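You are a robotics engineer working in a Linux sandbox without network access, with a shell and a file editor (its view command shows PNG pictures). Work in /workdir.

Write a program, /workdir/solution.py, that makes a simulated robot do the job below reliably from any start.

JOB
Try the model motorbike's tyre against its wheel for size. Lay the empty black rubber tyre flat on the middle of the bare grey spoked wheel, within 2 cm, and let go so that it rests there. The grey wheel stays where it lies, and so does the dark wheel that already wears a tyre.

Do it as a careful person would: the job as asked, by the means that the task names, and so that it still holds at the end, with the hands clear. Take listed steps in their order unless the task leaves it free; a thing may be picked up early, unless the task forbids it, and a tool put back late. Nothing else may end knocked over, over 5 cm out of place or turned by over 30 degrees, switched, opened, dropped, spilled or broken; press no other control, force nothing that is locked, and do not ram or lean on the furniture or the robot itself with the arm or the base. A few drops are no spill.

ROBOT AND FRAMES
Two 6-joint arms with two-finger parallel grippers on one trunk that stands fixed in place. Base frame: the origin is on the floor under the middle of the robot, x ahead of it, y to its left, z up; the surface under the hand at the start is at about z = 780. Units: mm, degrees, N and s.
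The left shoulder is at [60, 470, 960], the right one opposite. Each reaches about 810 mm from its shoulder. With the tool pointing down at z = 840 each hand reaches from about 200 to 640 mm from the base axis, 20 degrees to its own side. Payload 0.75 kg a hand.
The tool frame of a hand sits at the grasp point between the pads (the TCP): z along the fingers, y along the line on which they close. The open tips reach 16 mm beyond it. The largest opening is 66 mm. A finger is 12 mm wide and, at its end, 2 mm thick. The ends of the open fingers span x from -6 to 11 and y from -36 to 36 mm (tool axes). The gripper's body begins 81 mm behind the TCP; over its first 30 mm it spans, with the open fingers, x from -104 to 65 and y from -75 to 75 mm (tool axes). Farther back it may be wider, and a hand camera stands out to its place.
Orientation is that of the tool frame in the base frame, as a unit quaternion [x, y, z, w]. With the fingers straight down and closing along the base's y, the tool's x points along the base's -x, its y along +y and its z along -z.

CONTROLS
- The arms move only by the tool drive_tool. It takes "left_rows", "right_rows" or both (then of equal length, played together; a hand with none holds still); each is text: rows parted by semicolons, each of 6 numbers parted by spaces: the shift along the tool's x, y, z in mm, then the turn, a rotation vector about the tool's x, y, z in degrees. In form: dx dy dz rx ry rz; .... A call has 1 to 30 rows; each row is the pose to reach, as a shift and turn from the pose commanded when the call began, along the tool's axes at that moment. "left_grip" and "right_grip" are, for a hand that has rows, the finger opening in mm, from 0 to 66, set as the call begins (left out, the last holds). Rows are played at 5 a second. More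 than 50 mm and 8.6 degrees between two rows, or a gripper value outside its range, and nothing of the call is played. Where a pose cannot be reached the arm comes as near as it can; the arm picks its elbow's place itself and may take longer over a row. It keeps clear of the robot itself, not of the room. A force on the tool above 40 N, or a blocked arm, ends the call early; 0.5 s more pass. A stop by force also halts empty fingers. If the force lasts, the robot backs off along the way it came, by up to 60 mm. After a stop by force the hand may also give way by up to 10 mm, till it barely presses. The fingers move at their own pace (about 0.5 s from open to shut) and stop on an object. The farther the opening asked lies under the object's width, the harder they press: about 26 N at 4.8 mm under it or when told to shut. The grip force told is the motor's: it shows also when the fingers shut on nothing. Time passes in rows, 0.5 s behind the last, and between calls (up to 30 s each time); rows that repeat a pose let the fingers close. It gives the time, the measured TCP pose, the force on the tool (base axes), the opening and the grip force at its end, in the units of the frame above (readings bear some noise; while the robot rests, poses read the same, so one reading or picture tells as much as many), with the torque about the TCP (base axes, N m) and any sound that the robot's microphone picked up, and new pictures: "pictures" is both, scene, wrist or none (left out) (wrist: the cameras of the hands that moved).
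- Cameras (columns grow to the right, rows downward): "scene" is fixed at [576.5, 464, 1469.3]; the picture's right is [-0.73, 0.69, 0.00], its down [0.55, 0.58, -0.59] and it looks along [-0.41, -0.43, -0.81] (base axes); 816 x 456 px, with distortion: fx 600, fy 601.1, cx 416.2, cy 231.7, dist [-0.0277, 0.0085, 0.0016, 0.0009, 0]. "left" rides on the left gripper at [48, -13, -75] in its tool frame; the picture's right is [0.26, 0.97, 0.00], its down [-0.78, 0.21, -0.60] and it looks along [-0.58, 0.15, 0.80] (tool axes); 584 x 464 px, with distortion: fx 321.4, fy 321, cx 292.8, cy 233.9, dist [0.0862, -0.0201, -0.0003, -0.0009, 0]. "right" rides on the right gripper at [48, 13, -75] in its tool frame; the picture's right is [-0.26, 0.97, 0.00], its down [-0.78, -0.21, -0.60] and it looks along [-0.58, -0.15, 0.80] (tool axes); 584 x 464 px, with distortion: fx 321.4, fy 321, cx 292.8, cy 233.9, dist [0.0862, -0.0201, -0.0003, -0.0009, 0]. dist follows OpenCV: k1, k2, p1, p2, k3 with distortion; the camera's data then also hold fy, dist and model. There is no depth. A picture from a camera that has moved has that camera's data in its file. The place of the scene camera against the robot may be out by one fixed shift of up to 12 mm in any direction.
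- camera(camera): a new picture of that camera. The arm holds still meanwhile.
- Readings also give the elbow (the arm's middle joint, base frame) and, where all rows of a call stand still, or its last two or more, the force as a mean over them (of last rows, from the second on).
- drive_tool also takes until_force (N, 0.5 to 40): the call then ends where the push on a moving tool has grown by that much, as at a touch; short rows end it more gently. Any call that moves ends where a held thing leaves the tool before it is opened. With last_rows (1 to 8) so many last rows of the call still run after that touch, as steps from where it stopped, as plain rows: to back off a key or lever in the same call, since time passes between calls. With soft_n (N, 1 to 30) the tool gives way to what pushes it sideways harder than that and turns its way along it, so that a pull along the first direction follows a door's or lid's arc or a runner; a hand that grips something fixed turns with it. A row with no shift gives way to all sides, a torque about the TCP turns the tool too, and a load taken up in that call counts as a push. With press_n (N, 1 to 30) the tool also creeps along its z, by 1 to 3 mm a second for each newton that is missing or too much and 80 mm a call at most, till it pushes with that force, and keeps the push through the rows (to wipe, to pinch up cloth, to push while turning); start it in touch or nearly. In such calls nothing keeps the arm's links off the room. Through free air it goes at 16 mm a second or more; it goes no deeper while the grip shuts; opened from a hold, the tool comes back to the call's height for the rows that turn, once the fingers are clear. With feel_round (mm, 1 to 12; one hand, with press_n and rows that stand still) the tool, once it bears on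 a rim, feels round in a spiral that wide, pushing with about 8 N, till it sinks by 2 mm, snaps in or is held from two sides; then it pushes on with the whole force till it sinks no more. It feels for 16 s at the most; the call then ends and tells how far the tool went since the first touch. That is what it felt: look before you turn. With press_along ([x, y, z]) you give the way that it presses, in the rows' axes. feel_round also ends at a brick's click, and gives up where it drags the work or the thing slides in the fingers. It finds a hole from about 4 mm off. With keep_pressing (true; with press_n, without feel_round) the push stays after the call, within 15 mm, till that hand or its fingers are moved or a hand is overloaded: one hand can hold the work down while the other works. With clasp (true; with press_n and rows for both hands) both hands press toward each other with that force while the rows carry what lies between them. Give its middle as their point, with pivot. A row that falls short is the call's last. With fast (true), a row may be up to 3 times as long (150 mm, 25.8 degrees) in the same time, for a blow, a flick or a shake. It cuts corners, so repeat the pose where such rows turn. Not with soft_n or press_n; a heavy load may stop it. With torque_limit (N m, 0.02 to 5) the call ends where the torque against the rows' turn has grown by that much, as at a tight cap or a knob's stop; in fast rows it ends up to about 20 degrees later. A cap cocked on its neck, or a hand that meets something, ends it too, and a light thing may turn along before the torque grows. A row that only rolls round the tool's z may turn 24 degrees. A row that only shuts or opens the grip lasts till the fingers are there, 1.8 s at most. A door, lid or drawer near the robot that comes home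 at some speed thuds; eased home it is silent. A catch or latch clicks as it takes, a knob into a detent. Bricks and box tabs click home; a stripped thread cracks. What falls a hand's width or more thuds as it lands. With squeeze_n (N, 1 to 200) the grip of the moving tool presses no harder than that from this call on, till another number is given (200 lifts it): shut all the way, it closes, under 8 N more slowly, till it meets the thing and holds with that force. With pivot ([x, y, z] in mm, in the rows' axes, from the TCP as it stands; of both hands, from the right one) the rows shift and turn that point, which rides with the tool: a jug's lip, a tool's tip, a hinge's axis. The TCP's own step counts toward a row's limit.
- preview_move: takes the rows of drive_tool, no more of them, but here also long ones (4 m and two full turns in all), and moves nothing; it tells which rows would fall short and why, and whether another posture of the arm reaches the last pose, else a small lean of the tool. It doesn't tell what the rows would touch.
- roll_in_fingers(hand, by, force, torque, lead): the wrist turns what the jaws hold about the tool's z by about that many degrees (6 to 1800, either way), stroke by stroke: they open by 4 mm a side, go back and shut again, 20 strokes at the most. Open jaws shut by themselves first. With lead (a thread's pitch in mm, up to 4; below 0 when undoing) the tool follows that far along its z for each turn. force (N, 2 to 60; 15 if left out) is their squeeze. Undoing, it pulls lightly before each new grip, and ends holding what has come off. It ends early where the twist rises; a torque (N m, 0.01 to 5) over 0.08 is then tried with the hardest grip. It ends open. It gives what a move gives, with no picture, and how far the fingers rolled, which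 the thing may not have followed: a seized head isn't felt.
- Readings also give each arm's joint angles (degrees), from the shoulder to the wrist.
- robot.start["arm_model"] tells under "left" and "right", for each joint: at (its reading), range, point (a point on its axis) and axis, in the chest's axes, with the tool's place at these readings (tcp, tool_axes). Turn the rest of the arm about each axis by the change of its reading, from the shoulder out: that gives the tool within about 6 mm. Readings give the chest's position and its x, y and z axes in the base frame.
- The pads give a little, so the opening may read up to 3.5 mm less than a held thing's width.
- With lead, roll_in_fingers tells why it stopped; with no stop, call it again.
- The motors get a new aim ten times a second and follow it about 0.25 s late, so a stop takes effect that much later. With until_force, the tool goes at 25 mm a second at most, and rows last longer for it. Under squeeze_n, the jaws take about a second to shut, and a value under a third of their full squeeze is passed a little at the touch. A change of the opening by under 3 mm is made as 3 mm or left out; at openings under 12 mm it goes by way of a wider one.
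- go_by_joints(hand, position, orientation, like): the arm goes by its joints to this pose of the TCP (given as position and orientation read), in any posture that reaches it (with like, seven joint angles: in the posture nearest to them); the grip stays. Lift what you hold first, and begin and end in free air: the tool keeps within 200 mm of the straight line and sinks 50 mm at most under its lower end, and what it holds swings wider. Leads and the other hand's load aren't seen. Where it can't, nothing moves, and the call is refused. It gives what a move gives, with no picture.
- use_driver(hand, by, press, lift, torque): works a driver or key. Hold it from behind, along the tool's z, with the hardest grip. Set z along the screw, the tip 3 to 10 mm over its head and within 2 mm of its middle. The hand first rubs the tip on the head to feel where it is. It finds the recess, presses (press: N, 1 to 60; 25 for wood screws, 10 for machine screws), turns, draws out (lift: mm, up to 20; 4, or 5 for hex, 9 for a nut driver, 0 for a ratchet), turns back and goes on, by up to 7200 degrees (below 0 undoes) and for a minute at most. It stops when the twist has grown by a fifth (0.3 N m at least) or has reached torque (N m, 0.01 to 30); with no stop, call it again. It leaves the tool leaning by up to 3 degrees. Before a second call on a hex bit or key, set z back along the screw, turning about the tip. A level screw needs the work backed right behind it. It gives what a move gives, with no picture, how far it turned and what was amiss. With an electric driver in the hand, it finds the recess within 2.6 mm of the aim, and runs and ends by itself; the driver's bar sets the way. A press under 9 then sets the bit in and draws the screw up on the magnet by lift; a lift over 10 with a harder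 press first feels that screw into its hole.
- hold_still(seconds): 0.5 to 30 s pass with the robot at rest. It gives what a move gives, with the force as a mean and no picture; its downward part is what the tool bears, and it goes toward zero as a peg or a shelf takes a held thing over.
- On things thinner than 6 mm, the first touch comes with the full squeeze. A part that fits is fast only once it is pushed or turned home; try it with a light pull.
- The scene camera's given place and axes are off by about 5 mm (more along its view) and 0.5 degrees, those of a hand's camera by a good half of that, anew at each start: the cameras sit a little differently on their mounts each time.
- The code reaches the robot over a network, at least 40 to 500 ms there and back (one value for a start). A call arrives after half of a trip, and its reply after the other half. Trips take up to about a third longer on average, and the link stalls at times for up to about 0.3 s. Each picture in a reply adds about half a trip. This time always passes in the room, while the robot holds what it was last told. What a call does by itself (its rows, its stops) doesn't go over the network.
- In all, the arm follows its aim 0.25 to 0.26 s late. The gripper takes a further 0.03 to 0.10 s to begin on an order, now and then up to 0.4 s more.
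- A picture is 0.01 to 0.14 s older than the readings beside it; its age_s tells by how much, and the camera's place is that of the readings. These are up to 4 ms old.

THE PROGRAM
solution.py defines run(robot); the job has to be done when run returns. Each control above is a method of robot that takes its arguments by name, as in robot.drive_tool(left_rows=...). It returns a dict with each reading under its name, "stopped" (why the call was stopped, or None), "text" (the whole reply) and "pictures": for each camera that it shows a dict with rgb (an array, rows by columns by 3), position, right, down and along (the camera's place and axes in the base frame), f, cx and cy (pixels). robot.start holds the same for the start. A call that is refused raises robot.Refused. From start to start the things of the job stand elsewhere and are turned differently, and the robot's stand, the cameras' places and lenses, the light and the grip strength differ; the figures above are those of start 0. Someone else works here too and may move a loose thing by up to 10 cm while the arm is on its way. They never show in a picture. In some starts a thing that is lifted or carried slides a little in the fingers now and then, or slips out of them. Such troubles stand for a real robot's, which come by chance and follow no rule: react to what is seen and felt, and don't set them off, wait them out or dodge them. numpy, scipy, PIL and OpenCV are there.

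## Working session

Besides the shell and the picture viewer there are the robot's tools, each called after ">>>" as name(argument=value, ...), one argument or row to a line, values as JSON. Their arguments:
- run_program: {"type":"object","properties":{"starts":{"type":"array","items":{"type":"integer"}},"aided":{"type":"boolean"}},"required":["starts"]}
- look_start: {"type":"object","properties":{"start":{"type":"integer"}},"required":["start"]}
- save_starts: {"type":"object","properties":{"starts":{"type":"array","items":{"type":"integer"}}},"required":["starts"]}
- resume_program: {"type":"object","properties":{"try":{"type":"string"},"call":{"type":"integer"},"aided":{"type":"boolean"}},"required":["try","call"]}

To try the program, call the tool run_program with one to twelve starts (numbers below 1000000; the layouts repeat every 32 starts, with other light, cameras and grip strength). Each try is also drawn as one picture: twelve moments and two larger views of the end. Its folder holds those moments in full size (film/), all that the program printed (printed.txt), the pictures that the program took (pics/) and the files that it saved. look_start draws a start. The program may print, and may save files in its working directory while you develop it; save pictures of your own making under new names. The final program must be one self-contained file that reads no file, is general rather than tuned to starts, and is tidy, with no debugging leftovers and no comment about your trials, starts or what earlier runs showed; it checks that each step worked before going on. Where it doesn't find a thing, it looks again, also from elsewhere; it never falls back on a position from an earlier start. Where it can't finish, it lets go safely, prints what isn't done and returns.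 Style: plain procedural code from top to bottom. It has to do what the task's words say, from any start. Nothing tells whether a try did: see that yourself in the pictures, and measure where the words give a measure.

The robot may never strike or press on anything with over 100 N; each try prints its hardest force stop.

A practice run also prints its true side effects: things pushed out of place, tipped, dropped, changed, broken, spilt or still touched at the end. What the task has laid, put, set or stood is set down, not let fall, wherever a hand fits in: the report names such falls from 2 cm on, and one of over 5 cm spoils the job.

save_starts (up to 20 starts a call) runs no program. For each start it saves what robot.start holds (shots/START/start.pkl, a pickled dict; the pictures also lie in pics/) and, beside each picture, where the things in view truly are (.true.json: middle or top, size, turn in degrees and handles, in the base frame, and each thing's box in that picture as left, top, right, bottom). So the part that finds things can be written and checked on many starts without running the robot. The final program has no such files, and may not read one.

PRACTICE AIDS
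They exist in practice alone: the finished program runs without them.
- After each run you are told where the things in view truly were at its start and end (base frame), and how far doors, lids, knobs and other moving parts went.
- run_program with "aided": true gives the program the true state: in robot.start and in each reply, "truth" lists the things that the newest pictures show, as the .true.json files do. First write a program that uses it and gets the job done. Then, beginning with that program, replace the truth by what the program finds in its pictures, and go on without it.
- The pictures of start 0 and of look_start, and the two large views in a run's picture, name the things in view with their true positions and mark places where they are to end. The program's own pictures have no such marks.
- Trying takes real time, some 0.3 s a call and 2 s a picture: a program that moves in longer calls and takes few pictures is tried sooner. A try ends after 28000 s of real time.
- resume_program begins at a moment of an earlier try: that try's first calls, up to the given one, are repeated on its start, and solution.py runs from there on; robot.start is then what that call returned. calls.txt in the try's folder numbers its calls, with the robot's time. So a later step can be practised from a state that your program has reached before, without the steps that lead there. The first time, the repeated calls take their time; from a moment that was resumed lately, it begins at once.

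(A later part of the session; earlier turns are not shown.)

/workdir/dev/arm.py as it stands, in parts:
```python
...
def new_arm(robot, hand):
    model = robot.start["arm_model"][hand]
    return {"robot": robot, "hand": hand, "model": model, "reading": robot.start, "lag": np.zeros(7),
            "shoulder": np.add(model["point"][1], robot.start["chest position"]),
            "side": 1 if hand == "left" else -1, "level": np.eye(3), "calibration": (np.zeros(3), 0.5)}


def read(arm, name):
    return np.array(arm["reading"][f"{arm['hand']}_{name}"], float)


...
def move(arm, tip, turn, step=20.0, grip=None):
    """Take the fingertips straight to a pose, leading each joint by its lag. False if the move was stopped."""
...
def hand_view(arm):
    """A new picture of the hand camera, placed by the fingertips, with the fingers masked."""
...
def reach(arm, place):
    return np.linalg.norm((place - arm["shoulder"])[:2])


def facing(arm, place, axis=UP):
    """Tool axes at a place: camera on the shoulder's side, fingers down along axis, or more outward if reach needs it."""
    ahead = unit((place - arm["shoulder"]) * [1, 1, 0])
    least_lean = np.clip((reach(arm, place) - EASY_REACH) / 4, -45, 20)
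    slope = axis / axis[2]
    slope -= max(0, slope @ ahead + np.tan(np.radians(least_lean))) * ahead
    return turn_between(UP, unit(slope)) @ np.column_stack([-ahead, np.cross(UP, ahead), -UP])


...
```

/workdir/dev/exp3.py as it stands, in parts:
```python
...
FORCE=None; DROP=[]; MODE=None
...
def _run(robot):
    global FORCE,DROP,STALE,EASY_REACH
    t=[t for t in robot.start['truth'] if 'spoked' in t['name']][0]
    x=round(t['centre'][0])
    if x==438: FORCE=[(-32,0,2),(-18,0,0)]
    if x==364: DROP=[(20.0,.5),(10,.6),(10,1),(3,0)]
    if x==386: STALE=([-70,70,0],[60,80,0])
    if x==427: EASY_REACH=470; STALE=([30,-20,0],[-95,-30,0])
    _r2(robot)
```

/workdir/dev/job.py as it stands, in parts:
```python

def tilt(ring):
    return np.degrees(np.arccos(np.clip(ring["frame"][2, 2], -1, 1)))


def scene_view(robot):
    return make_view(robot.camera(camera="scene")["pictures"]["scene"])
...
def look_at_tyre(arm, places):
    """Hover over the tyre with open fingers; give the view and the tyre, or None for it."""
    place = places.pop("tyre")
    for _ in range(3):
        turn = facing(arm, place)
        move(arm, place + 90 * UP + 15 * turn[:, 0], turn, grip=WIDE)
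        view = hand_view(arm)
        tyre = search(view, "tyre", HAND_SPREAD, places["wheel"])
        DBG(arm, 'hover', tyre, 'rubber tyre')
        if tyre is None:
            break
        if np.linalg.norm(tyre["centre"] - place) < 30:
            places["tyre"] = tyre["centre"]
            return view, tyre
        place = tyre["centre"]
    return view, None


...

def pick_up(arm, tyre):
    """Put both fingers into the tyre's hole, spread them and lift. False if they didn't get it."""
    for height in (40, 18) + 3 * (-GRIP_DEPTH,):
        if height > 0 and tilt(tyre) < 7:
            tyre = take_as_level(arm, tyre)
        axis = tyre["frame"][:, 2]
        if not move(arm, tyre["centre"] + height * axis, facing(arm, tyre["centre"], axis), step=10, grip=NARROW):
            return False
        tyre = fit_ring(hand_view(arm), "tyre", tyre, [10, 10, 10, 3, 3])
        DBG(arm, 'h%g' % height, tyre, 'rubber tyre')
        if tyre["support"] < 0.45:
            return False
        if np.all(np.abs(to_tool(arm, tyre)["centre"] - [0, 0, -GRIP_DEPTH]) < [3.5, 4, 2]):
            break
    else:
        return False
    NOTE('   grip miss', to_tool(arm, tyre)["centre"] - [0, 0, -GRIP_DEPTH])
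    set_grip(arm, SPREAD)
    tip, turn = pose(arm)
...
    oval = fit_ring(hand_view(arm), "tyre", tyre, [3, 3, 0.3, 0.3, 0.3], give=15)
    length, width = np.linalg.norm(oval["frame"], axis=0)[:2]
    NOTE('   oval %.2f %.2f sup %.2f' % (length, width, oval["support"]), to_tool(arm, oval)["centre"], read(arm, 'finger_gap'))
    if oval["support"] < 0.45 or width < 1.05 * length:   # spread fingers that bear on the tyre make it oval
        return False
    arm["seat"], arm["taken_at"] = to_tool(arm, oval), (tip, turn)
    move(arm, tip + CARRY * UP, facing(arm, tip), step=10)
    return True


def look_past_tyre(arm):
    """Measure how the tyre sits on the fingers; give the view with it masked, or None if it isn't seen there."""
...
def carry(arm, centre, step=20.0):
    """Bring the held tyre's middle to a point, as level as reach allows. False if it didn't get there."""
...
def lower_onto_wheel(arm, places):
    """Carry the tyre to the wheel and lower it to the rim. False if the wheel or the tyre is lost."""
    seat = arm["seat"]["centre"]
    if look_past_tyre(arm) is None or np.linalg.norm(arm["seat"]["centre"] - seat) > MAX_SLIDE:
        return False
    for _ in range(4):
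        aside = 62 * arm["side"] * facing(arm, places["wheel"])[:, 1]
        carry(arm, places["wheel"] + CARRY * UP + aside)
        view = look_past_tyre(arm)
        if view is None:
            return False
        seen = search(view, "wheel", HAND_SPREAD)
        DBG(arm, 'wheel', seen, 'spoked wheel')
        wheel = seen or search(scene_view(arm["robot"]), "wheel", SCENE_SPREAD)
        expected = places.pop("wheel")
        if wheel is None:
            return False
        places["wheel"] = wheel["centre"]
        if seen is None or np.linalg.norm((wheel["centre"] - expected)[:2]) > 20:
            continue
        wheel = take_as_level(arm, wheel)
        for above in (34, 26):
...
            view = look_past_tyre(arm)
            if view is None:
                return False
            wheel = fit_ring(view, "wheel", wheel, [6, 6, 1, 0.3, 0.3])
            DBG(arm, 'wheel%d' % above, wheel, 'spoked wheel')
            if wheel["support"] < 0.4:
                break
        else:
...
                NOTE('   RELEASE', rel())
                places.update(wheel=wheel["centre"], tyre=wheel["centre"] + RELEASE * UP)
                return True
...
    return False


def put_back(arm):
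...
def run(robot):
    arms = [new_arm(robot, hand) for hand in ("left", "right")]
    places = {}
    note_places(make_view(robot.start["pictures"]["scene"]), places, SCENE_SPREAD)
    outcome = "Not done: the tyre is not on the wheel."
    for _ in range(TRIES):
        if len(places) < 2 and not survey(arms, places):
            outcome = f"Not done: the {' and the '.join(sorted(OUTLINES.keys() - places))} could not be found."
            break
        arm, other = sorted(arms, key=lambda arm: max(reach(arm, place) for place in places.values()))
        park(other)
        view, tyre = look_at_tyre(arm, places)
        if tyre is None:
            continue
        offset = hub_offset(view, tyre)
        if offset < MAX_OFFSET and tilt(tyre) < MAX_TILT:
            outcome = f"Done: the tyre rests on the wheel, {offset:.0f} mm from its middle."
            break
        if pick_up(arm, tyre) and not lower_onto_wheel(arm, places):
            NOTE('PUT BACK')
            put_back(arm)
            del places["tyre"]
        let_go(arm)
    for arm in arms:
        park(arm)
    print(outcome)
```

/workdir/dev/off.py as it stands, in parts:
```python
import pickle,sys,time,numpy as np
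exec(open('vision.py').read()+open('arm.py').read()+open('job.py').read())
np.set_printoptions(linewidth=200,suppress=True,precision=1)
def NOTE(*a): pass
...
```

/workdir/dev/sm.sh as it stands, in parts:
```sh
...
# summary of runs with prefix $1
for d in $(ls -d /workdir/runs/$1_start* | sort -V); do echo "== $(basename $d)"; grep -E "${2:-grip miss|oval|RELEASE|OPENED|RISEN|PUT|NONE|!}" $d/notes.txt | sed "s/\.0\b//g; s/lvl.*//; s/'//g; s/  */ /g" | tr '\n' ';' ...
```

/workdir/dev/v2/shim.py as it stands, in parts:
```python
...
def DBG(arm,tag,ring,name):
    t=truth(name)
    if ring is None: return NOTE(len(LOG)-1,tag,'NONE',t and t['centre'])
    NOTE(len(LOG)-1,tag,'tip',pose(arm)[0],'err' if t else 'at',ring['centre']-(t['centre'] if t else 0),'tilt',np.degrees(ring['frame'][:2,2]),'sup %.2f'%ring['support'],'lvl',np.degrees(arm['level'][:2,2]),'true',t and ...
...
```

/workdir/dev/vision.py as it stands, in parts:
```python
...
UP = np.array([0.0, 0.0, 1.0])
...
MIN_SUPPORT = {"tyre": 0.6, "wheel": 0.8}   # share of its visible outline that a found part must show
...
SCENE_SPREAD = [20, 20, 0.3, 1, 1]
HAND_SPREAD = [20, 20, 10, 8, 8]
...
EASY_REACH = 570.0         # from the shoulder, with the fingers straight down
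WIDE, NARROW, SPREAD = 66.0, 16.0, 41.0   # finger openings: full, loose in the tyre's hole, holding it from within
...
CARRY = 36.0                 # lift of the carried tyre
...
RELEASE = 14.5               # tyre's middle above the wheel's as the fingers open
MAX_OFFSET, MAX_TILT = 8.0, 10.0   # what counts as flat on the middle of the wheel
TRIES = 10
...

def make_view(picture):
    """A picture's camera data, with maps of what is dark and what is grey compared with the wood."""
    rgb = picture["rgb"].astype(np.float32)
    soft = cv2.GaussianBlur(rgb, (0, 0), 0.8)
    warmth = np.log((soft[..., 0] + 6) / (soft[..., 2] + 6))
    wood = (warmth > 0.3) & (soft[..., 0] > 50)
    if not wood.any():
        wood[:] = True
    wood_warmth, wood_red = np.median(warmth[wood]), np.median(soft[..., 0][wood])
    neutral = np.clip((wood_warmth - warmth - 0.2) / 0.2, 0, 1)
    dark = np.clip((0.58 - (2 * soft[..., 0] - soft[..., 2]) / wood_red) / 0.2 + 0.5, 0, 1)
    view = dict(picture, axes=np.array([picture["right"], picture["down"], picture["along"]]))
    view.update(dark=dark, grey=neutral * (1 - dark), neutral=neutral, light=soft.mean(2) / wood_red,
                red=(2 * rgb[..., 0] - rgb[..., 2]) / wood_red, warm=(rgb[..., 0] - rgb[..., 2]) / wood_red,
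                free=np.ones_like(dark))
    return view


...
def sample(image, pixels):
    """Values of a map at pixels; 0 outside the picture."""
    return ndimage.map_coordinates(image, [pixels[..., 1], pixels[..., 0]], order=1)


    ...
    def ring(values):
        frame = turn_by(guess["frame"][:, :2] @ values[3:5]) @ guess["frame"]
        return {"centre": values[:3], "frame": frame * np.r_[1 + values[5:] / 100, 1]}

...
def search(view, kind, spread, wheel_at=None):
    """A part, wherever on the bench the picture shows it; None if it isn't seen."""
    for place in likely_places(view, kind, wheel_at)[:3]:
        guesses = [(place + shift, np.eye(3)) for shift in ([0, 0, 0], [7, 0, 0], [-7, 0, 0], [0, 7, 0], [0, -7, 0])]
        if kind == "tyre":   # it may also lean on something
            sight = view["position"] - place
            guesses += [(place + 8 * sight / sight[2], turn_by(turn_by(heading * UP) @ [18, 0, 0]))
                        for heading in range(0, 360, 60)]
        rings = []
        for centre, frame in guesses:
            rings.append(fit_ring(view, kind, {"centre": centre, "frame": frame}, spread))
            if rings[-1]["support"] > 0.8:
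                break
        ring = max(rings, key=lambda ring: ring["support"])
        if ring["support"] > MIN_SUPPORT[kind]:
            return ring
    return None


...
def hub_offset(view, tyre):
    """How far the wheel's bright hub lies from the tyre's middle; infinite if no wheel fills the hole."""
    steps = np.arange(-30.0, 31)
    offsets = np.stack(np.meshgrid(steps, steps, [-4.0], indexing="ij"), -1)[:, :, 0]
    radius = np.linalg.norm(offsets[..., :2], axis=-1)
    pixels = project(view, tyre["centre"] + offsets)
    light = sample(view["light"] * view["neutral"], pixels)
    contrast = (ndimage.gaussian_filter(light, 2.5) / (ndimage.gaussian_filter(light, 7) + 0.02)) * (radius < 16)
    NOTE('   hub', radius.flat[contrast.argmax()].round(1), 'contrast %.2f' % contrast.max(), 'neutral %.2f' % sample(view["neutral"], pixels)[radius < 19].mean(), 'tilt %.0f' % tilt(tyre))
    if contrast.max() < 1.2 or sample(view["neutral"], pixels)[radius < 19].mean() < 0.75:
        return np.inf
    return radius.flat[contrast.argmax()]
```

```bash
cd /workdir/dev && python3 - <<'E'
def sub(f,a,b):
    s=open(f).read(); assert s.count(a)==1,(f,a,s.count(a)); open(f,'w').write(s.replace(a,b))
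sub('vision.py','''        ring = max(rings, key=lambda ring: ring["support"])
''','''        ring = max(rings, key=lambda ring: ring["support"] - tilt(ring) / 200)
''')
sub('vision.py','''    light = sample(view["light"] * view["neutral"], pixels)
    contrast = (ndimage.gaussian_filter(light, 2.5) / (ndimage.gaussian_filter(light, 7) + 0.02)) * (radius < 16)
''','''    light = ndimage.gaussian_filter(sample(view["light"] * view["neutral"], pixels), 2.5)
    around = ndimage.maximum_filter(light, footprint=np.abs(np.hypot(*np.mgrid[-10:11, -10:11]) - 10) < 0.6)
    contrast = light / (around + 0.02) * (radius < 16)
''')
sub('vision.py','contrast.max() < 1.2 or','contrast.max() < 1.3 or')
sub('vision.py','MAX_OFFSET, MAX_TILT = 8.0, 10.0','MAX_OFFSET, MAX_TILT = 8.0, 12.0')
T='''def tilt(ring):
    return np.degrees(np.arccos(np.clip(ring["frame"][2, 2], -1, 1)))


'''
sub('job.py',T,'')
sub('vision.py','def make_view(picture):',T+'def make_view(picture):')
sub('arm.py','''def facing(arm, place, axis=UP):
    """Tool axes at a place: camera on the shoulder's side, fingers down along axis, or more outward if reach needs it."""
''','''def facing(arm, place, axis=UP, far=0.0):
    """Tool axes at a place: fingers down along axis, or leaning outward as that reach, or the reach far, needs."""
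''')
sub('arm.py','np.clip((reach(arm, place) - EASY_REACH) / 4','np.clip((max(reach(arm, place), far) - EASY_REACH) / 4')
sub('job.py','''def pick_up(arm, tyre):
    """Put both fingers into the tyre's hole, spread them and lift. False if they didn't get it."""
''','''def pick_up(arm, tyre, wheel_at):
    """Put both fingers into the tyre's hole, spread them and lift. False if they didn't get it."""
    far = reach(arm, wheel_at)   # the tool leans here as it must at the wheel, so that the tyre arrives level
''')
sub('job.py','facing(arm, tyre["centre"], axis), step=10','facing(arm, tyre["centre"], axis, far), step=10')
sub('job.py','facing(arm, tip), step=10','facing(arm, tip, UP, far), step=10')
sub('job.py','if pick_up(arm, tyre) and','if pick_up(arm, tyre, places["wheel"]) and')
sub('job.py','''    for _ in range(3):
        turn = facing(arm, place)
        move(arm, place + 90 * UP + 15 * turn[:, 0], turn, grip=WIDE)
''','''    for back in (15, -15, 0, 30):
        turn = facing(arm, place)
        move(arm, place + 90 * UP + back * turn[:, 0], turn, grip=WIDE)
''')
sub('job.py','''        if tyre is None:
            break
        if np.linalg.norm(tyre["centre"] - place) < 30:
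''','''        if tyre is None:
            continue
        if np.linalg.norm(tyre["centre"] - place) < 30:
''')
E
python3 - <<'E'
s=open('/workdir/dev/exp3.py').read()
s=s.replace("if x==438: FORCE=[(-32,0,2),(-18,0,0)]","if x==438: FORCE=[(-18,0,0),(10,12,0)]")
s=s.replace("DROP=[(20.0,.5),(10,.6),(10,1),(3,0)]","DROP=[(10,.8),(10,1)]")
s=s.replace("STALE=([-70,70,0],[60,80,0])","STALE=([100,10,0],[-60,-80,0]); EASY_REACH=400")
s=s.replace("STALE=([30,-20,0],[-95,-30,0])","STALE=([-60,-80,0],[-95,30,0])")
open('/workdir/dev/exp3.py','w').write(s)
E
cat vision.py arm.py job.py shim.py exp3.py > ../solution.py; python3 -c "import ast;ast.parse(open('../solution.py').read())"
```

```text
(no output)
```

>>> run_program(
  starts=[96,97,98,99],
  aided=true,
)

```text
start 96: the program ran to its end; ended at 112 s after 70 calls; force stops 0; side effects: none; picture: runs/018_start96/film.png
truly, at the start (base frame, mm): black rubber tyre middle [440.0, 250.0, 787.0]; grey spoked wheel middle [438.0, 141.0, 787.0], turned -16.0 degrees; grey model engine middle [404.0, -42.0, 793.0], turned -90.0 degrees; timer dial middle [575.0, -185.0, 828.0], turned to 0.0 degrees (shut 0.0, open 355.0); kitchen timer middle [575.0, -185.0, 797.0], turned -90.0 degrees; black computer mouse middle [630.0, -69.0, 801.0], turned -87.0 degrees; left mouse button middle [653.0, -50.0, 810.0], turned to -0.0 degrees (shut 0.0, open 2.0); right mouse button middle [656.0, -85.0, 810.0], turned to -0.0 degrees (shut 0.0, open 2.0); scroll wheel middle [662.0, -67.0, 802.0], turned to 0.0 degrees (shut 0.0, open 360.0); wooden display base middle [610.0, 590.0, 789.0], turned -90.0 degrees; steel tweezers middle [654.0, 112.0, 788.0], turned 43.0 degrees; tweezer leg middle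 [652.0, 102.0, 788.0], turned to -0.0 degrees (shut 0.0, open 6.0); narrow sprue middle [698.0, 407.0, 787.0], turned -90.0 degrees; instruction sheet middle [657.0, 175.0, 783.0], its own corners [[502.0, 268.0, 780.0], [517.0, 61.0, 780.0], [811.0, 82.0, 783.0], [796.0, 289.0, 784.0]], 100% lying open; steel parts dish middle [595.0, -305.0, 801.0], turned -90.0 degrees; blue sprue nippers middle [759.0, -31.0, 787.0], turned -90.0 degrees
truly, at the end (base frame, mm): black rubber tyre middle [438.0, 140.0, 799.0]; grey spoked wheel middle [438.0, 139.0, 787.0], turned -10.0 degrees; pencil middle [600.0, -425.0, 784.0], turned -2.0 degrees; steel parts dish middle [595.0, -305.0, 801.0], turned -90.0 degrees; timer dial middle [575.0, -185.0, 828.0], turned to 0.0 degrees (shut 0.0, open 355.0); magnifying glass middle [650.0, -550.0, 789.0], turned -20.0 degrees; kitchen timer middle [575.0, -185.0, 797.0], turned -90.0 degrees
truly, parts that move: timer dial turns from 0 (shut) to 355 (open) degrees: 0 at the start, 0 to 0 on the way, 0 at the end; left mouse button turns from 0 (shut) to 2 (open) degrees: -0 at the start, -0 to -0 on the way, -0 at the end; right mouse button turns from 0 (shut) to 2 (open) degrees: -0 at the start, -0 to -0 on the way, -0 at the end; scroll wheel turns from 0 (shut) to 360 (open) degrees: 0 at the start, 0 to 0 on the way, 0 at the end; tweezer leg turns from 0 (shut) to 6 (open) degrees: -0 at the start, -0 to -0 on the way, -0 at the end; nipper handle turns from 0 (shut) to 18 (open) degrees: -0 at the start, -0 to -0 on the way, -0 at the end
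Done: the tyre rests on the wheel, 1 mm from its middle.

start 97: the program ran to its end; ended at 106 s after 58 calls; force stops 0; side effects: none; picture: runs/018_start97/film.png
truly, at the start (base frame, mm): black rubber tyre middle [440.0, 300.0, 787.0]; grey spoked wheel middle [364.0, 80.0, 787.0], turned -103.0 degrees; grey model engine middle [438.0, -31.0, 793.0], turned -90.0 degrees; timer dial middle [575.0, -135.0, 828.0], turned to 0.0 degrees (shut 0.0, open 355.0); kitchen timer middle [575.0, -135.0, 797.0], turned -90.0 degrees; black computer mouse middle [630.0, -19.0, 801.0], turned -87.0 degrees; left mouse button middle [653.0, 0.0, 810.0], turned to -0.0 degrees (shut 0.0, open 2.0); right mouse button middle [656.0, -35.0, 810.0], turned to -0.0 degrees (shut 0.0, open 2.0); scroll wheel middle [662.0, -17.0, 802.0], turned to 0.0 degrees (shut 0.0, open 360.0); steel tweezers middle [654.0, 162.0, 788.0], turned 43.0 degrees; tweezer leg middle [652.0, 152.0, 788.0], turned to -0.0 degrees (shut 0.0, open 6.0); steel parts dish middle [595.0, -255.0, 801.0], turned -90.0 degrees; instruction sheet middle [657.0, 225.0, 783.0], its own corners [[502.0, 318.0, 780.0], [517.0, 111.0, 780.0], [811.0, 132.0, 783.0], [796.0, 339.0, 784.0]], 100% lying open
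truly, at the end (base frame, mm): black rubber tyre middle [370.0, 72.0, 799.0]; grey spoked wheel middle [372.0, 75.0, 787.0], turned -109.0 degrees; pencil middle [600.0, -375.0, 784.0], turned -2.0 degrees; steel parts dish middle [595.0, -255.0, 801.0], turned -90.0 degrees; magnifying glass middle [650.0, -500.0, 789.0], turned -20.0 degrees
truly, parts that move: timer dial turns from 0 (shut) to 355 (open) degrees: 0 at the start, 0 to 0 on the way, 0 at the end; left mouse button turns from 0 (shut) to 2 (open) degrees: -0 at the start, -0 to -0 on the way, -0 at the end; right mouse button turns from 0 (shut) to 2 (open) degrees: -0 at the start, -0 to -0 on the way, -0 at the end; scroll wheel turns from 0 (shut) to 360 (open) degrees: 0 at the start, 0 to 0 on the way, 0 at the end; tweezer leg turns from 0 (shut) to 6 (open) degrees: -0 at the start, -0 to -0 on the way, -0 at the end; nipper handle turns from 0 (shut) to 18 (open) degrees: -0 at the start, -0 to -0 on the way, -0 at the end
Done: the tyre rests on the wheel, 2 mm from its middle.

start 98: the program ran to its end; ended at 138 s after 61 calls; force stops 0; side effects: none; picture: runs/018_start98/film.png
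truly, at the start (base frame, mm): black rubber tyre middle [440.0, 250.0, 787.0]; grey spoked wheel middle [386.0, 168.0, 787.0], turned 121.0 degrees; grey model engine middle [438.0, 14.0, 793.0], turned -90.0 degrees; timer dial middle [575.0, -185.0, 828.0], turned to 0.0 degrees (shut 0.0, open 355.0); black computer mouse middle [630.0, -69.0, 801.0], turned -87.0 degrees; kitchen timer middle [575.0, -185.0, 797.0], turned -90.0 degrees; left mouse button middle [653.0, -50.0, 810.0], turned to -0.0 degrees (shut 0.0, open 2.0); wooden display base middle [610.0, 590.0, 789.0], turned -90.0 degrees; steel tweezers middle [654.0, 112.0, 788.0], turned 43.0 degrees; tweezer leg middle [652.0, 102.0, 788.0], turned to -0.0 degrees (shut 0.0, open 6.0); right mouse button middle [656.0, -85.0, 810.0], turned to -0.0 degrees (shut 0.0, open 2.0); scroll wheel middle [662.0, -67.0, 802.0], turned to 0.0 degrees (shut 0.0, open 360.0); tiny black bracket middle [642.0, 168.0, 785.0], turned -85.0 degrees; narrow sprue middle [698.0, 407.0, 787.0], turned -90.0 degrees; instruction sheet middle [657.0, 175.0, 783.0], its own corners [[502.0, 268.0, 780.0], [517.0, 61.0, 780.0], [811.0, 82.0, 783.0], [796.0, 289.0, 784.0]], 100% lying open
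truly, at the end (base frame, mm): black rubber tyre middle [386.0, 168.0, 799.0]; grey spoked wheel middle [385.0, 169.0, 787.0], turned 121.0 degrees; pencil middle [600.0, -425.0, 784.0], turned -2.0 degrees; wooden display base middle [610.0, 590.0, 789.0], turned -90.0 degrees; steel parts dish middle [595.0, -305.0, 801.0], turned -90.0 degrees; timer dial middle [575.0, -185.0, 828.0], turned to 0.0 degrees (shut 0.0, open 355.0); magnifying glass middle [650.0, -550.0, 789.0], turned -20.0 degrees; kitchen timer middle [575.0, -185.0, 797.0], turned -90.0 degrees
truly, parts that move: timer dial turns from 0 (shut) to 355 (open) degrees: 0 at the start, 0 to 0 on the way, 0 at the end; left mouse button turns from 0 (shut) to 2 (open) degrees: -0 at the start, -0 to -0 on the way, -0 at the end; tweezer leg turns from 0 (shut) to 6 (open) degrees: -0 at the start, -0 to -0 on the way, -0 at the end; right mouse button turns from 0 (shut) to 2 (open) degrees: -0 at the start, -0 to -0 on the way, -0 at the end; scroll wheel turns from 0 (shut) to 360 (open) degrees: 0 at the start, 0 to 0 on the way, 0 at the end
Done: the tyre rests on the wheel, 1 mm from its middle.

start 99: the program ran to its end; ended at 52 s after 29 calls; force stops 0; side effects: none; picture: runs/018_start99/film.png
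truly, at the start (base frame, mm): black rubber tyre middle [440.0, 200.0, 787.0]; grey spoked wheel middle [427.0, 59.0, 787.0], turned 127.0 degrees; grey model engine middle [402.0, -92.0, 793.0], turned -90.0 degrees; wooden display base middle [610.0, 540.0, 789.0], turned -90.0 degrees; narrow sprue middle [698.0, 357.0, 787.0], turned -90.0 degrees; timer dial middle [575.0, -235.0, 828.0], turned to 0.0 degrees (shut 0.0, open 355.0); instruction sheet middle [657.0, 125.0, 783.0], its own corners [[502.0, 218.0, 780.0], [517.0, 11.0, 780.0], [811.0, 32.0, 783.0], [797.0, 239.0, 784.0]], 100% lying open; black computer mouse middle [630.0, -119.0, 801.0], turned -87.0 degrees; kitchen timer middle [575.0, -235.0, 797.0], turned -90.0 degrees; left mouse button middle [653.0, -100.0, 810.0], turned to -0.0 degrees (shut 0.0, open 2.0); steel tweezers middle [654.0, 62.0, 788.0], turned 43.0 degrees
truly, at the end (base frame, mm): black rubber tyre middle [432.0, 55.0, 799.0]; grey spoked wheel middle [428.0, 59.0, 787.0], turned 123.0 degrees; pencil middle [600.0, -475.0, 784.0], turned -2.0 degrees; steel parts dish middle [595.0, -355.0, 801.0], turned -90.0 degrees; timer dial middle [575.0, -235.0, 828.0], turned to 0.0 degrees (shut 0.0, open 355.0); kitchen timer middle [575.0, -235.0, 797.0], turned -90.0 degrees; magnifying glass middle [650.0, -600.0, 789.0], turned -20.0 degrees; grey model engine middle [402.0, -92.0, 793.0], turned -90.0 degrees
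truly, parts that move: timer dial turns from 0 (shut) to 355 (open) degrees: 0 at the start, 0 to 0 on the way, 0 at the end; left mouse button turns from 0 (shut) to 2 (open) degrees: -0 at the start, -0 to -0 on the way, -0 at the end; tweezer leg turns from 0 (shut) to 6 (open) degrees: -0 at the start, -0 to -0 on the way, -0 at the end; scroll wheel turns from 0 (shut) to 360 (open) degrees: 0 at the start, 0 to 0 on the way, 0 at the end; right mouse button turns from 0 (shut) to 2 (open) degrees: -0 at the start, -0 to -0 on the way, -0 at the end
Done: the tyre rests on the wheel, 6 mm from its middle.
```

```bash
cd /workdir/dev && for s in 96 97 98 99; do echo == $s; grep -E "FORCED|STATE|oval|PUT|NONE|!|RELEASE|OPENED|places|sup 0\.[0-5]|contrast [1-9]" ../runs/018_start$s/notes.txt | sed "s/\.0\b//g; s/lvl.*//; s/'//g; s/  */ /g; s/array//g; s/, wheel,.*787\], 0)//" | cut -c1-120 | tr '\n' ';'; echo; done
```

```text
== 96
places {wheel: ([437.1, 141.5, 787.1]), tyre: ([438.7, 252.5, 787.1])}; STATE ([2, 109, 0], tilt, 0 seen offset inf tilt 3; oval 0.84 1.15 sup 0.72 [ 0.4 0.1 -3.4] 37.5;FORCED (-18, 0, 0); RELEASE ([13, -12, 14], tilt, 1; OPENED ([16, -15, 8], tilt, 21; hub 2.2 contrast 1.32 neutral 0.74 tilt 23; STATE ([16, -15, 8], tilt, 21 seen offset inf tilt 23; oval 0.87 1.16 sup 0.64 [-3.5 0.7 -0.8] 37.7;FORCED (10, 12, 0); RELEASE ([1, 14, 11], tilt, 6, wheel, [434, 144, 789], 7); OPENED ([-3, 17, 10], tilt, 20; hub 14.1 contrast 1.52 neutral 0.77 tilt 27; STATE ([-4, 17, 9], tilt, 15 seen offset 14 tilt 27; oval 0.87 1.11 sup 0.78 [ 1.4 0.2 -1.5] 37.7; RELEASE ([-1, -1, 14], tilt, 2; OPENED ([-1, 1, 12], tilt, 3; hub 1 contrast 1.96 neutral 0.89 tilt 0; STATE ([0, 1, 12], tilt, 3 seen offset 1 tilt 0;
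== 97
places {wheel: ([371.6, 79. , 787. ]), tyre: ([448.6, 298.9, 787. ])}; STATE ([76, 220, 0], tilt, 0 seen offset inf tilt 2; oval 0.83 1.16 sup 0.82 [ 0.5 -0.1 -4.1] 38.4;FORCED DROP 10 0.8;20 held tip [359.9 81.9 817.1] err [-22.9 -4.2 16.5] tilt [-2.5 2.8] sup 0.29 ;PUT BACK;24 held tip [438.6 299.3 795.4] err [ 45.7 213.1 5.1] tilt [ 3.9 -2.8] sup 0.00 ; OPENED ([28, 6, 7], tilt, 19;places {wheel: ([362. , 82.1, 784.6]), tyre: ([400. , 84.2, 795.1])}; hub 5.4 contrast 1.22 neutral 0.42 tilt 20; STATE ([28, 6, 7], tilt, 19 seen offset inf tilt 20; oval 0.85 1.20 sup 0.63 [-0.7 -0.1 -1.2] 38.8;FORCED DROP 10 1;47 held tip [359.7 79.9 819.8] err [-4.2 8.2 19.4] tilt [ 6. -5.7] sup 0.34 ;PUT BACK;51 held tip [390.4 85.4 803.3] err [18.8 13.2 5.2] tilt [26.4 -6.5] sup 0.14 ; OPENED ([-2, -3, 12], tilt, 4;places {wheel: ([360.3, 79.5, 787.8]), tyre: ([372.7, 62.4, 787. ])}; hub 2 contrast 1.56 neutral 0.86 tilt 3; STATE ([-2, -3, 12], tilt, 4 seen offset 2 tilt 3;
== 98
places {wheel: ([377.7, 164.9, 787.1]), tyre: ([433.2, 247.2, 787. ])};3 hover NONE [440, 250, 787];5 hover NONE [440, 250, 787];7 hover NONE [440, 250, 787];9 hover NONE [440, 250, 787];places {wheel: ([317.7, 84.9, 787.1]), tyre: ([433.3, 247.2, 787. ])}; STATE ([54, 82, 0], tilt, 0 seen offset inf tilt 3; oval 0.84 1.33 sup 0.58 [-2. 0.6 -3.8] 38;27 wheel NONE [386, 168, 787];PUT BACK; OPENED ([54, 80, 0], tilt, 0;places {wheel: ([377.7, 164.9, 787.1]), tyre: ([432.9, 245.6, 787. ])}; STATE ([54, 80, 0], tilt, 0 seen offset inf tilt 0; oval 0.86 1.23 sup 0.76 [-0.9 0.3 -3. ] 38.4; RELEASE ([1, -2, 13], tilt, 7, wheel, [386, 168, 788], 2); OPENED ([1, -1, 12], tilt, 4; hub 1.4 contrast 2.08 neutral 0.86 tilt 5; STATE ([1, -1, 12], tilt, 4 seen offset 1 tilt 5;
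== 99
places {wheel: ([423.4, 54. , 787.1]), tyre: ([437.7, 198.8, 787.1])}; STATE ([13, 141, 0], tilt, 0 seen offset inf tilt 4; oval 0.83 1.16 sup 0.74 [ 1.7 0.1 -3.7] 38.2; RELEASE ([1, 0, 24], tilt, 15; OPENED ([4, -4, 12], tilt, 5; hub 6.4 contrast 1.79 neutral 0.92 tilt 4; STATE ([4, -4, 12], tilt, 6 seen offset 6 tilt 4;
```

```bash
cd /workdir/dev && mkdir -p v4 && cp vision.py arm.py job.py v4/ && python3 - <<'E'
def sub(f,a,b):
    s=open(f).read(); assert s.count(a)==1,(f,a,s.count(a)); open(f,'w').write(s.replace(a,b))
sub('vision.py','''        if ring["support"] > MIN_SUPPORT[kind]:
''','''        if ring["support"] > MIN_SUPPORT[kind] and tilt(ring) < 35:
''')
sub('job.py','''        carry(arm, places["wheel"] + CARRY * UP + aside)
        view = look_past_tyre(arm)
        if view is None:
''','''        view = carry(arm, places["wheel"] + CARRY * UP + aside) and look_past_tyre(arm)
        if not view:
''')
sub('job.py','''            carry(arm, wheel["centre"] + above * UP, step=10)
            view = look_past_tyre(arm)
            if view is None:
''','''            view = carry(arm, wheel["centre"] + above * UP, step=10) and look_past_tyre(arm)
            if not view:
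''')
sub('job.py','''wheel["centre"][2] + CARRY], step=10)
    return False
''','''wheel["centre"][2] + CARRY], step=10)
    del places["wheel"]
    return False
''')
sub('job.py','"Not done: the tyre is not on the wheel."','"Not done: the tyre was not seen to rest on the middle of the wheel."')
E
cat > build.sh <<'E'
#!/bin/bash
cd /workdir/dev
cat vision.py arm.py job.py | grep -vE '^\s*(DBG|NOTE)\(' > final.py
python3 -c "import ast;ast.parse(open('final.py').read())" && awk 'length>120{print FILENAME": "FNR": "length}' final.py; wc -l final.py
E
chmod +x build.sh; ./build.sh; python3 -m pyflakes final.py 2>&1 | head; sed -n '/^def scene_view/,$p' final.py
```

```text
final.py: 86: 128
final.py: 159: 124
549 final.py
python3.13: No module named pyflakes
def scene_view(robot):
    return make_view(robot.camera(camera="scene")["pictures"]["scene"])


def note_places(view, places, spread):
    """Add the parts that are still missing from places, as far as this view shows them."""
    for kind in ("wheel", "tyre"):
        if kind not in places:
            ring = search(view, kind, spread, places.get("wheel"))
            if ring:
                places[kind] = ring["centre"]
    return len(places) == 2


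def survey(arms, places):
    """Look for the missing parts: with the scene camera, then along the bench with each hand's."""
    for arm in arms:
        park(arm)
    if note_places(scene_view(arms[0]["robot"]), places, SCENE_SPREAD):
        return True
    for arm in arms:
        for heading in range(0, 61, 15):
            spot = arm["shoulder"] + turn_by([0, 0, -arm["side"] * heading]) @ [440, 0, -30]
            move(arm, spot, facing(arm, spot))
            if note_places(hand_view(arm), places, HAND_SPREAD):
                return True
        park(arm)
    return False


def look_at_tyre(arm, places):
    """Hover over the tyre with open fingers; give the view and the tyre, or None for it."""
    place = places.pop("tyre")
    for back in (15, -15, 0, 30):
        turn = facing(arm, place)
        move(arm, place + 90 * UP + back * turn[:, 0], turn, grip=WIDE)
        view = hand_view(arm)
        tyre = search(view, "tyre", HAND_SPREAD, places["wheel"])
        if tyre is None:
            continue
        if np.linalg.norm(tyre["centre"] - place) < 30:
            places["tyre"] = tyre["centre"]
            return view, tyre
        place = tyre["centre"]
    return view, None


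def to_tool(arm, ring):
    """A part as seen from the fingertips, in the tool's axes."""
    tip, turn = pose(arm)
    return {"centre": (ring["centre"] - tip) @ turn, "frame": turn.T @ ring["frame"]}


def held_tyre(arm):
    """The tyre in the base frame, by its last measured seat on the fingers."""
    tip, turn = pose(arm)
    return {"centre": tip + turn @ arm["seat"]["centre"], "frame": turn @ arm["seat"]["frame"]}


def pick_up(arm, tyre, wheel_at):
    """Put both fingers into the tyre's hole, spread them and lift. False if they didn't get it."""
    far = reach(arm, wheel_at)   # the tool leans here as it must at the wheel, so that the tyre arrives level
    for height in (40, 18) + 3 * (-GRIP_DEPTH,):
        if height > 0 and tilt(tyre) < 7:
            tyre = take_as_level(arm, tyre)
        axis = tyre["frame"][:, 2]
        if not move(arm, tyre["centre"] + height * axis, facing(arm, tyre["centre"], axis, far), step=10, grip=NARROW):
            return False
        tyre = fit_ring(hand_view(arm), "tyre", tyre, [10, 10, 10, 3, 3])
        if tyre["support"] < 0.45:
            return False
        if np.all(np.abs(to_tool(arm, tyre)["centre"] - [0, 0, -GRIP_DEPTH]) < [3.5, 4, 2]):
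            break
    else:
        return False
    set_grip(arm, SPREAD)
    tip, turn = pose(arm)
    tyre["frame"] = turn_between(-turn[:, 2], tyre["frame"][:, 2]) @ turn * [-1, 1, -1] * OVAL
    oval = fit_ring(hand_view(arm), "tyre", tyre, [3, 3, 0.3, 0.3, 0.3], give=15)
    length, width = np.linalg.norm(oval["frame"], axis=0)[:2]
    if oval["support"] < 0.45 or width < 1.05 * length:   # spread fingers that bear on the tyre make it oval
        return False
    arm["seat"], arm["taken_at"] = to_tool(arm, oval), (tip, turn)
    move(arm, tip + CARRY * UP, facing(arm, tip, UP, far), step=10)
    return True


def look_past_tyre(arm):
    """Measure how the tyre sits on the fingers; give the view with it masked, or None if it isn't seen there."""
    view = hand_view(arm)
    tyre = fit_ring(view, "tyre", held_tyre(arm), [3, 1, 3, 3, 3])
    seat = to_tool(arm, tyre)
    if tyre["support"] < 0.45 or np.linalg.norm(seat["centre"]) > 10:
        return None
    arm["seat"] = seat
    mask_tyre(view, tyre)
    return view


def carry(arm, centre, step=20.0):
    """Bring the held tyre's middle to a point, as level as reach allows. False if it didn't get there."""
    axis, turn = arm["seat"]["frame"][:, 2], facing(arm, centre)
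    turn = facing(arm, centre, turn_between(turn @ axis, UP) @ -turn[:, 2])
    centre = centre + TYRE_RADIUS * np.linalg.norm((turn @ axis)[:2]) * UP   # room for a leaning tyre's low edge
    for _ in range(4):
        if not move(arm, centre - turn @ arm["seat"]["centre"], turn, step):
            return False
        miss = np.abs(held_tyre(arm)["centre"] - centre).max()
        if miss < max(2, step / 3):
            return True
    return miss < 5


def lower_onto_wheel(arm, places):
    """Carry the tyre to the wheel and lower it to the rim. False if the wheel or the tyre is lost."""
    seat = arm["seat"]["centre"]
    if look_past_tyre(arm) is None or np.linalg.norm(arm["seat"]["centre"] - seat) > MAX_SLIDE:
        return False
    for _ in range(4):
        aside = 62 * arm["side"] * facing(arm, places["wheel"])[:, 1]
        view = carry(arm, places["wheel"] + CARRY * UP + aside) and look_past_tyre(arm)
        if not view:
            return False
        seen = search(view, "wheel", HAND_SPREAD)
        wheel = seen or search(scene_view(arm["robot"]), "wheel", SCENE_SPREAD)
        expected = places.pop("wheel")
        if wheel is None:
            return False
        places["wheel"] = wheel["centre"]
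        if seen is None or np.linalg.norm((wheel["centre"] - expected)[:2]) > 20:
            continue
        wheel = take_as_level(arm, wheel)
        for above in (34, 26):
            view = carry(arm, wheel["centre"] + above * UP, step=10) and look_past_tyre(arm)
            if not view:
                return False
            wheel = fit_ring(view, "wheel", wheel, [6, 6, 1, 0.3, 0.3])
            if wheel["support"] < 0.4:
                break
        else:
            if carry(arm, wheel["centre"] + RELEASE * UP, step=3):
                places.update(wheel=wheel["centre"], tyre=wheel["centre"] + RELEASE * UP)
                return True
        carry(arm, np.r_[held_tyre(arm)["centre"][:2], wheel["centre"][2] + CARRY], step=10)
    del places["wheel"]
    return False


def put_back(arm):
    """Lower the tyre to where it was taken from; if it isn't seen on the fingers, stay above what may lie there."""
    tip, turn = arm["taken_at"]
    move(arm, np.r_[pose(arm)[0][:2], tip[2] + CARRY], pose(arm)[1], step=10)
    move(arm, tip + CARRY * UP, turn)
    move(arm, tip + 14 * UP, turn, step=10)
    if look_past_tyre(arm) is not None:
        move(arm, tip + 2 * UP, turn, step=10)


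def let_go(arm):
    """Draw the fingers together and straight up out of the hole."""
    set_grip(arm, NARROW)
    tip, turn = pose(arm)
    move(arm, tip + 30 * UP, turn, step=10)


def run(robot):
    arms = [new_arm(robot, hand) for hand in ("left", "right")]
    places = {}
    note_places(make_view(robot.start["pictures"]["scene"]), places, SCENE_SPREAD)
    outcome = "Not done: the tyre was not seen to rest on the middle of the wheel."
    for _ in range(TRIES):
        if len(places) < 2 and not survey(arms, places):
            outcome = f"Not done: the {' and the '.join(sorted(OUTLINES.keys() - places))} could not be found."
            break
        arm, other = sorted(arms, key=lambda arm: max(reach(arm, place) for place in places.values()))
        park(other)
        view, tyre = look_at_tyre(arm, places)
        if tyre is None:
            continue
        offset = hub_offset(view, tyre)
        if offset < MAX_OFFSET and tilt(tyre) < MAX_TILT:
            outcome = f"Done: the tyre rests on the wheel, {offset:.0f} mm from its middle."
            break
        if pick_up(arm, tyre, places["wheel"]) and not lower_onto_wheel(arm, places):
            put_back(arm)
            del places["tyre"]
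        let_go(arm)
    for arm in arms:
        park(arm)
    print(outcome)
```

>>> save_starts(
  starts=[128,129,130,131,132,133,134,135,136,137,138,139,140,141,142,143,144,145,146,147],
)

```text
shots/128: start.pkl, pics/000_scene.true.json, pics/000_right.true.json, pics/000_left.true.json
shots/129: start.pkl, pics/000_scene.true.json, pics/000_right.true.json, pics/000_left.true.json
shots/130: start.pkl, pics/000_scene.true.json, pics/000_right.true.json, pics/000_left.true.json
shots/131: start.pkl, pics/000_scene.true.json, pics/000_right.true.json, pics/000_left.true.json
shots/132: start.pkl, pics/000_scene.true.json, pics/000_right.true.json, pics/000_left.true.json
shots/133: start.pkl, pics/000_scene.true.json, pics/000_right.true.json, pics/000_left.true.json
shots/134: start.pkl, pics/000_scene.true.json, pics/000_right.true.json, pics/000_left.true.json
shots/135: start.pkl, pics/000_scene.true.json, pics/000_right.true.json, pics/000_left.true.json
shots/136: start.pkl, pics/000_scene.true.json, pics/000_right.true.json, pics/000_left.true.json
shots/137: start.pkl, pics/000_scene.true.json, pics/000_right.true.json, pics/000_left.true.json
shots/138: start.pkl, pics/000_scene.true.json, pics/000_right.true.json, pics/000_left.true.json
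shots/139: start.pkl, pics/000_scene.true.json, pics/000_right.true.json, pics/000_left.true.json
shots/140: start.pkl, pics/000_scene.true.json, pics/000_right.true.json, pics/000_left.true.json
shots/141: start.pkl, pics/000_scene.true.json, pics/000_right.true.json, pics/000_left.true.json
shots/142: start.pkl, pics/000_scene.true.json, pics/000_right.true.json, pics/000_left.true.json
shots/143: start.pkl, pics/000_scene.true.json, pics/000_right.true.json, pics/000_left.true.json
shots/144: start.pkl, pics/000_scene.true.json, pics/000_right.true.json, pics/000_left.true.json
shots/145: start.pkl, pics/000_scene.true.json, pics/000_right.true.json, pics/000_left.true.json
shots/146: start.pkl, pics/000_scene.true.json, pics/000_right.true.json, pics/000_left.true.json
shots/147: start.pkl, pics/000_scene.true.json, pics/000_right.true.json, pics/000_left.true.json
```

```bash
cd /workdir/dev && cat > t12.py <<'E'
exec(open('off.py').read())
import glob,json,sys
from multiprocessing import Pool
def job(s):
    S=pickle.load(open(f'/workdir/shots/{s}/start.pkl','rb')); T=json.load(open(f'/workdir/shots/{s}/pics/000_scene.true.json')); T=T if isinstance(T,list) else T['things']
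    v=make_view(S['pictures']['scene']); out=[]; wa=None
    for k,n in (('wheel','grey spoked'),('tyre','rubber')):
        r=search(v,k,SCENE_SPREAD,wa); t=[t for t in T if n in t['name']]
        if r is None: out.append(k+' NONE'); continue
        wa=r['centre']; out.append('%.0f/%.2f'%(np.linalg.norm(r['centre']-t[0]['centre']),r['support']))
    for h in ('left','right'):
        class R:
            start=S
            def camera(s,camera): return S
        a=new_arm(R(),h); hand_view(a); out.append('%.2f'%a['calibration'][1])
    names=set()
    for f in glob.glob(f'/workdir/shots/{s}/pics/*.true.json'):
        T=json.load(open(f)); T=T if isinstance(T,list) else T['things']
        names|={(t['name'],tuple(t['centre'])) for t in T if ('wheel' in t['name'] or 'tyre' in t['name']) and not any(x in t['name'] for x in ('grey spoked','rubber tyre','scroll'))}
    return f'{s}: '+' '.join(out)+' '+str(names or '')
with Pool(2) as p: print('\n'.join(p.map(job,range(int(sys.argv[1]),int(sys.argv[2])))))
E
python3 t12.py 128 148
```

```text
128: 4/1.00 3/0.89 1.00 1.00 
129: 14/0.90 16/0.88 1.00 1.00 
130: 5/1.00 3/0.92 0.92 0.83 
131: 17/1.00 15/0.88 1.00 1.00 
132: 4/1.00 4/0.99 0.99 1.00 
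133: 10/1.00 8/0.98 1.00 1.00 
134: 2/1.00 2/0.97 0.81 1.00 
135: 4/1.00 1/0.95 1.00 1.00 
136: 7/1.00 8/0.92 0.88 1.00 
137: 10/0.97 10/0.89 1.00 1.00 
138: 8/0.92 8/0.88 1.00 0.97 
139: 22/1.00 21/0.94 1.00 1.00 
140: 6/1.00 6/0.92 0.99 1.00 
141: 20/1.00 14/0.94 1.00 1.00 
142: 10/1.00 9/0.90 1.00 1.00 
143: 18/1.00 15/0.97 0.97 1.00 
144: 10/1.00 7/0.85 0.78 1.00 
145: 16/1.00 11/0.98 1.00 0.90 
146: 5/1.00 4/0.94 1.00 1.00 
147: 21/1.00 17/0.90 1.00 0.99 
```

```bash
cd /workdir/dev && python3 - <<'E'
import cv2,numpy as np
ims=[cv2.resize(cv2.imread(f'/workdir/shots/{s}/pics/000_scene.png'),None,fx=.85,fy=.85,interpolation=cv2.INTER_AREA) for s in (129,139,143,147)]
cv2.imwrite('/workdir/pics/w.png',np.vstack([np.hstack(ims[:2]),np.hstack(ims[2:])]))
E
cat ../shots/*/pics/*.true.json | grep -oE '"name": "[^"]*(wheel|tyre)[^"]*"' | sort | uniq -c
```

```text
    120 "name": "black rubber tyre"
    120 "name": "grey spoked wheel"
     90 "name": "scroll wheel"
```

View /workdir/pics/w.png

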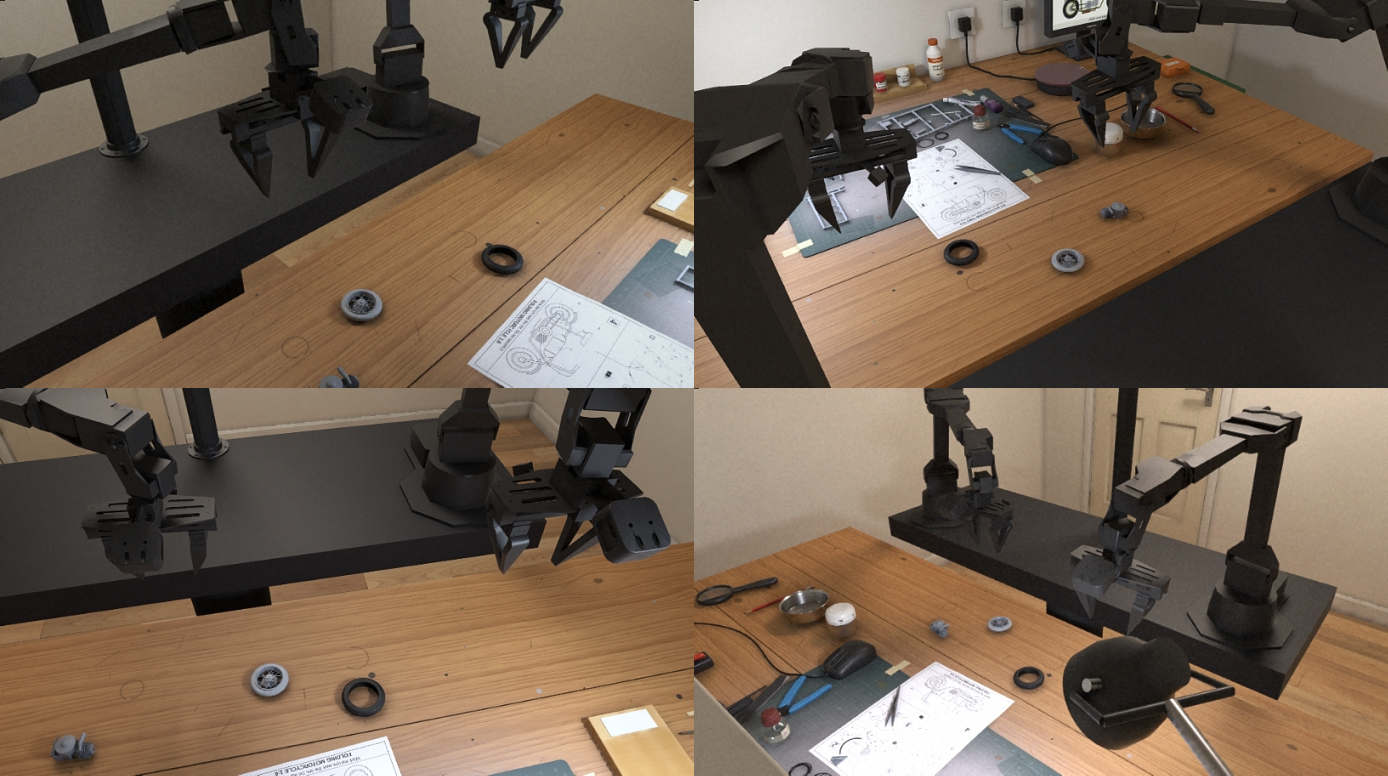

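```bash
cd /workdir/dev && cat > t13.py <<'E'
exec(open('off.py').read())
import glob,json,sys,os
from multiprocessing import Pool
_lp=likely_places
def job(s):
    global likely_places
    S=pickle.load(open(f'/workdir/shots/{s}/start.pkl','rb')); T=json.load(open(f'/workdir/shots/{s}/pics/000_scene.true.json')); T=T if isinstance(T,list) else T['things']
    views=[('scene',make_view(S['pictures']['scene']),SCENE_SPREAD)]
    for h in ('left','right'):
        class R:
            start=S
            def camera(s,camera): return S
        views.append((h,hand_view(new_arm(R(),h)),HAND_SPREAD))
    out=[]
    MIN_SUPPORT.update(tyre=0,wheel=0)
    for name,v,sp in views:
        for k,n in (('wheel','grey spoked'),('tyre','rubber')):
            t=[t for t in T if n in t['name']][0]['centre']
            for p in [p for p in _lp(v,k,None) if np.linalg.norm(p-t)>45][:3]:
                likely_places=lambda *a:[p]
                r=search(v,k,sp)
                if r: out.append((k,round(float(r['support']),2),s,name,p[:2].tolist(),round(tilt(r))))
    return out
with Pool(2) as p: R=sum(p.map(job,sorted(int(x) for x in os.listdir('/workdir/shots'))),[])
for k in ('tyre','wheel'):
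    L=sorted([r for r in R if r[0]==k],key=lambda r:-r[1]); print(k,len(L)); print(*L[:8],sep='\n')
E
time python3 t13.py
```

```text
tyre 7
('tyre', 1.0, 135, 'left', [438.0, 154.0], 7)
('tyre', 0.66, 0, 'right', [646.0, -322.0], 12)
('tyre', 0.58, 135, 'scene', [572.0, -402.0], 1)
('tyre', 0.52, 143, 'right', [660.0, -348.0], 3)
('tyre', 0.51, 144, 'right', [564.0, -224.0], 26)
('tyre', 0.5, 131, 'right', [608.0, -352.0], 21)
('tyre', 0.44, 129, 'right', [630.0, -256.0], 7)
wheel 105
('wheel', 1.0, 138, 'right', [420.0, 210.0], 9)
('wheel', 0.94, 133, 'right', [460.0, 192.0], 6)
('wheel', 0.94, 137, 'right', [446.0, 176.0], 3)
('wheel', 0.89, 132, 'right', [444.0, 192.0], 1)
('wheel', 0.83, 10, 'left', [564.0, 530.0], 19)
('wheel', 0.83, 16, 'left', [560.0, 632.0], 18)
('wheel', 0.81, 0, 'left', [534.0, 576.0], 21)
('wheel', 0.8, 17, 'left', [570.0, 546.0], 18)
real	1m29.100s
user	2m36.587s
sys	0m1.207s
```

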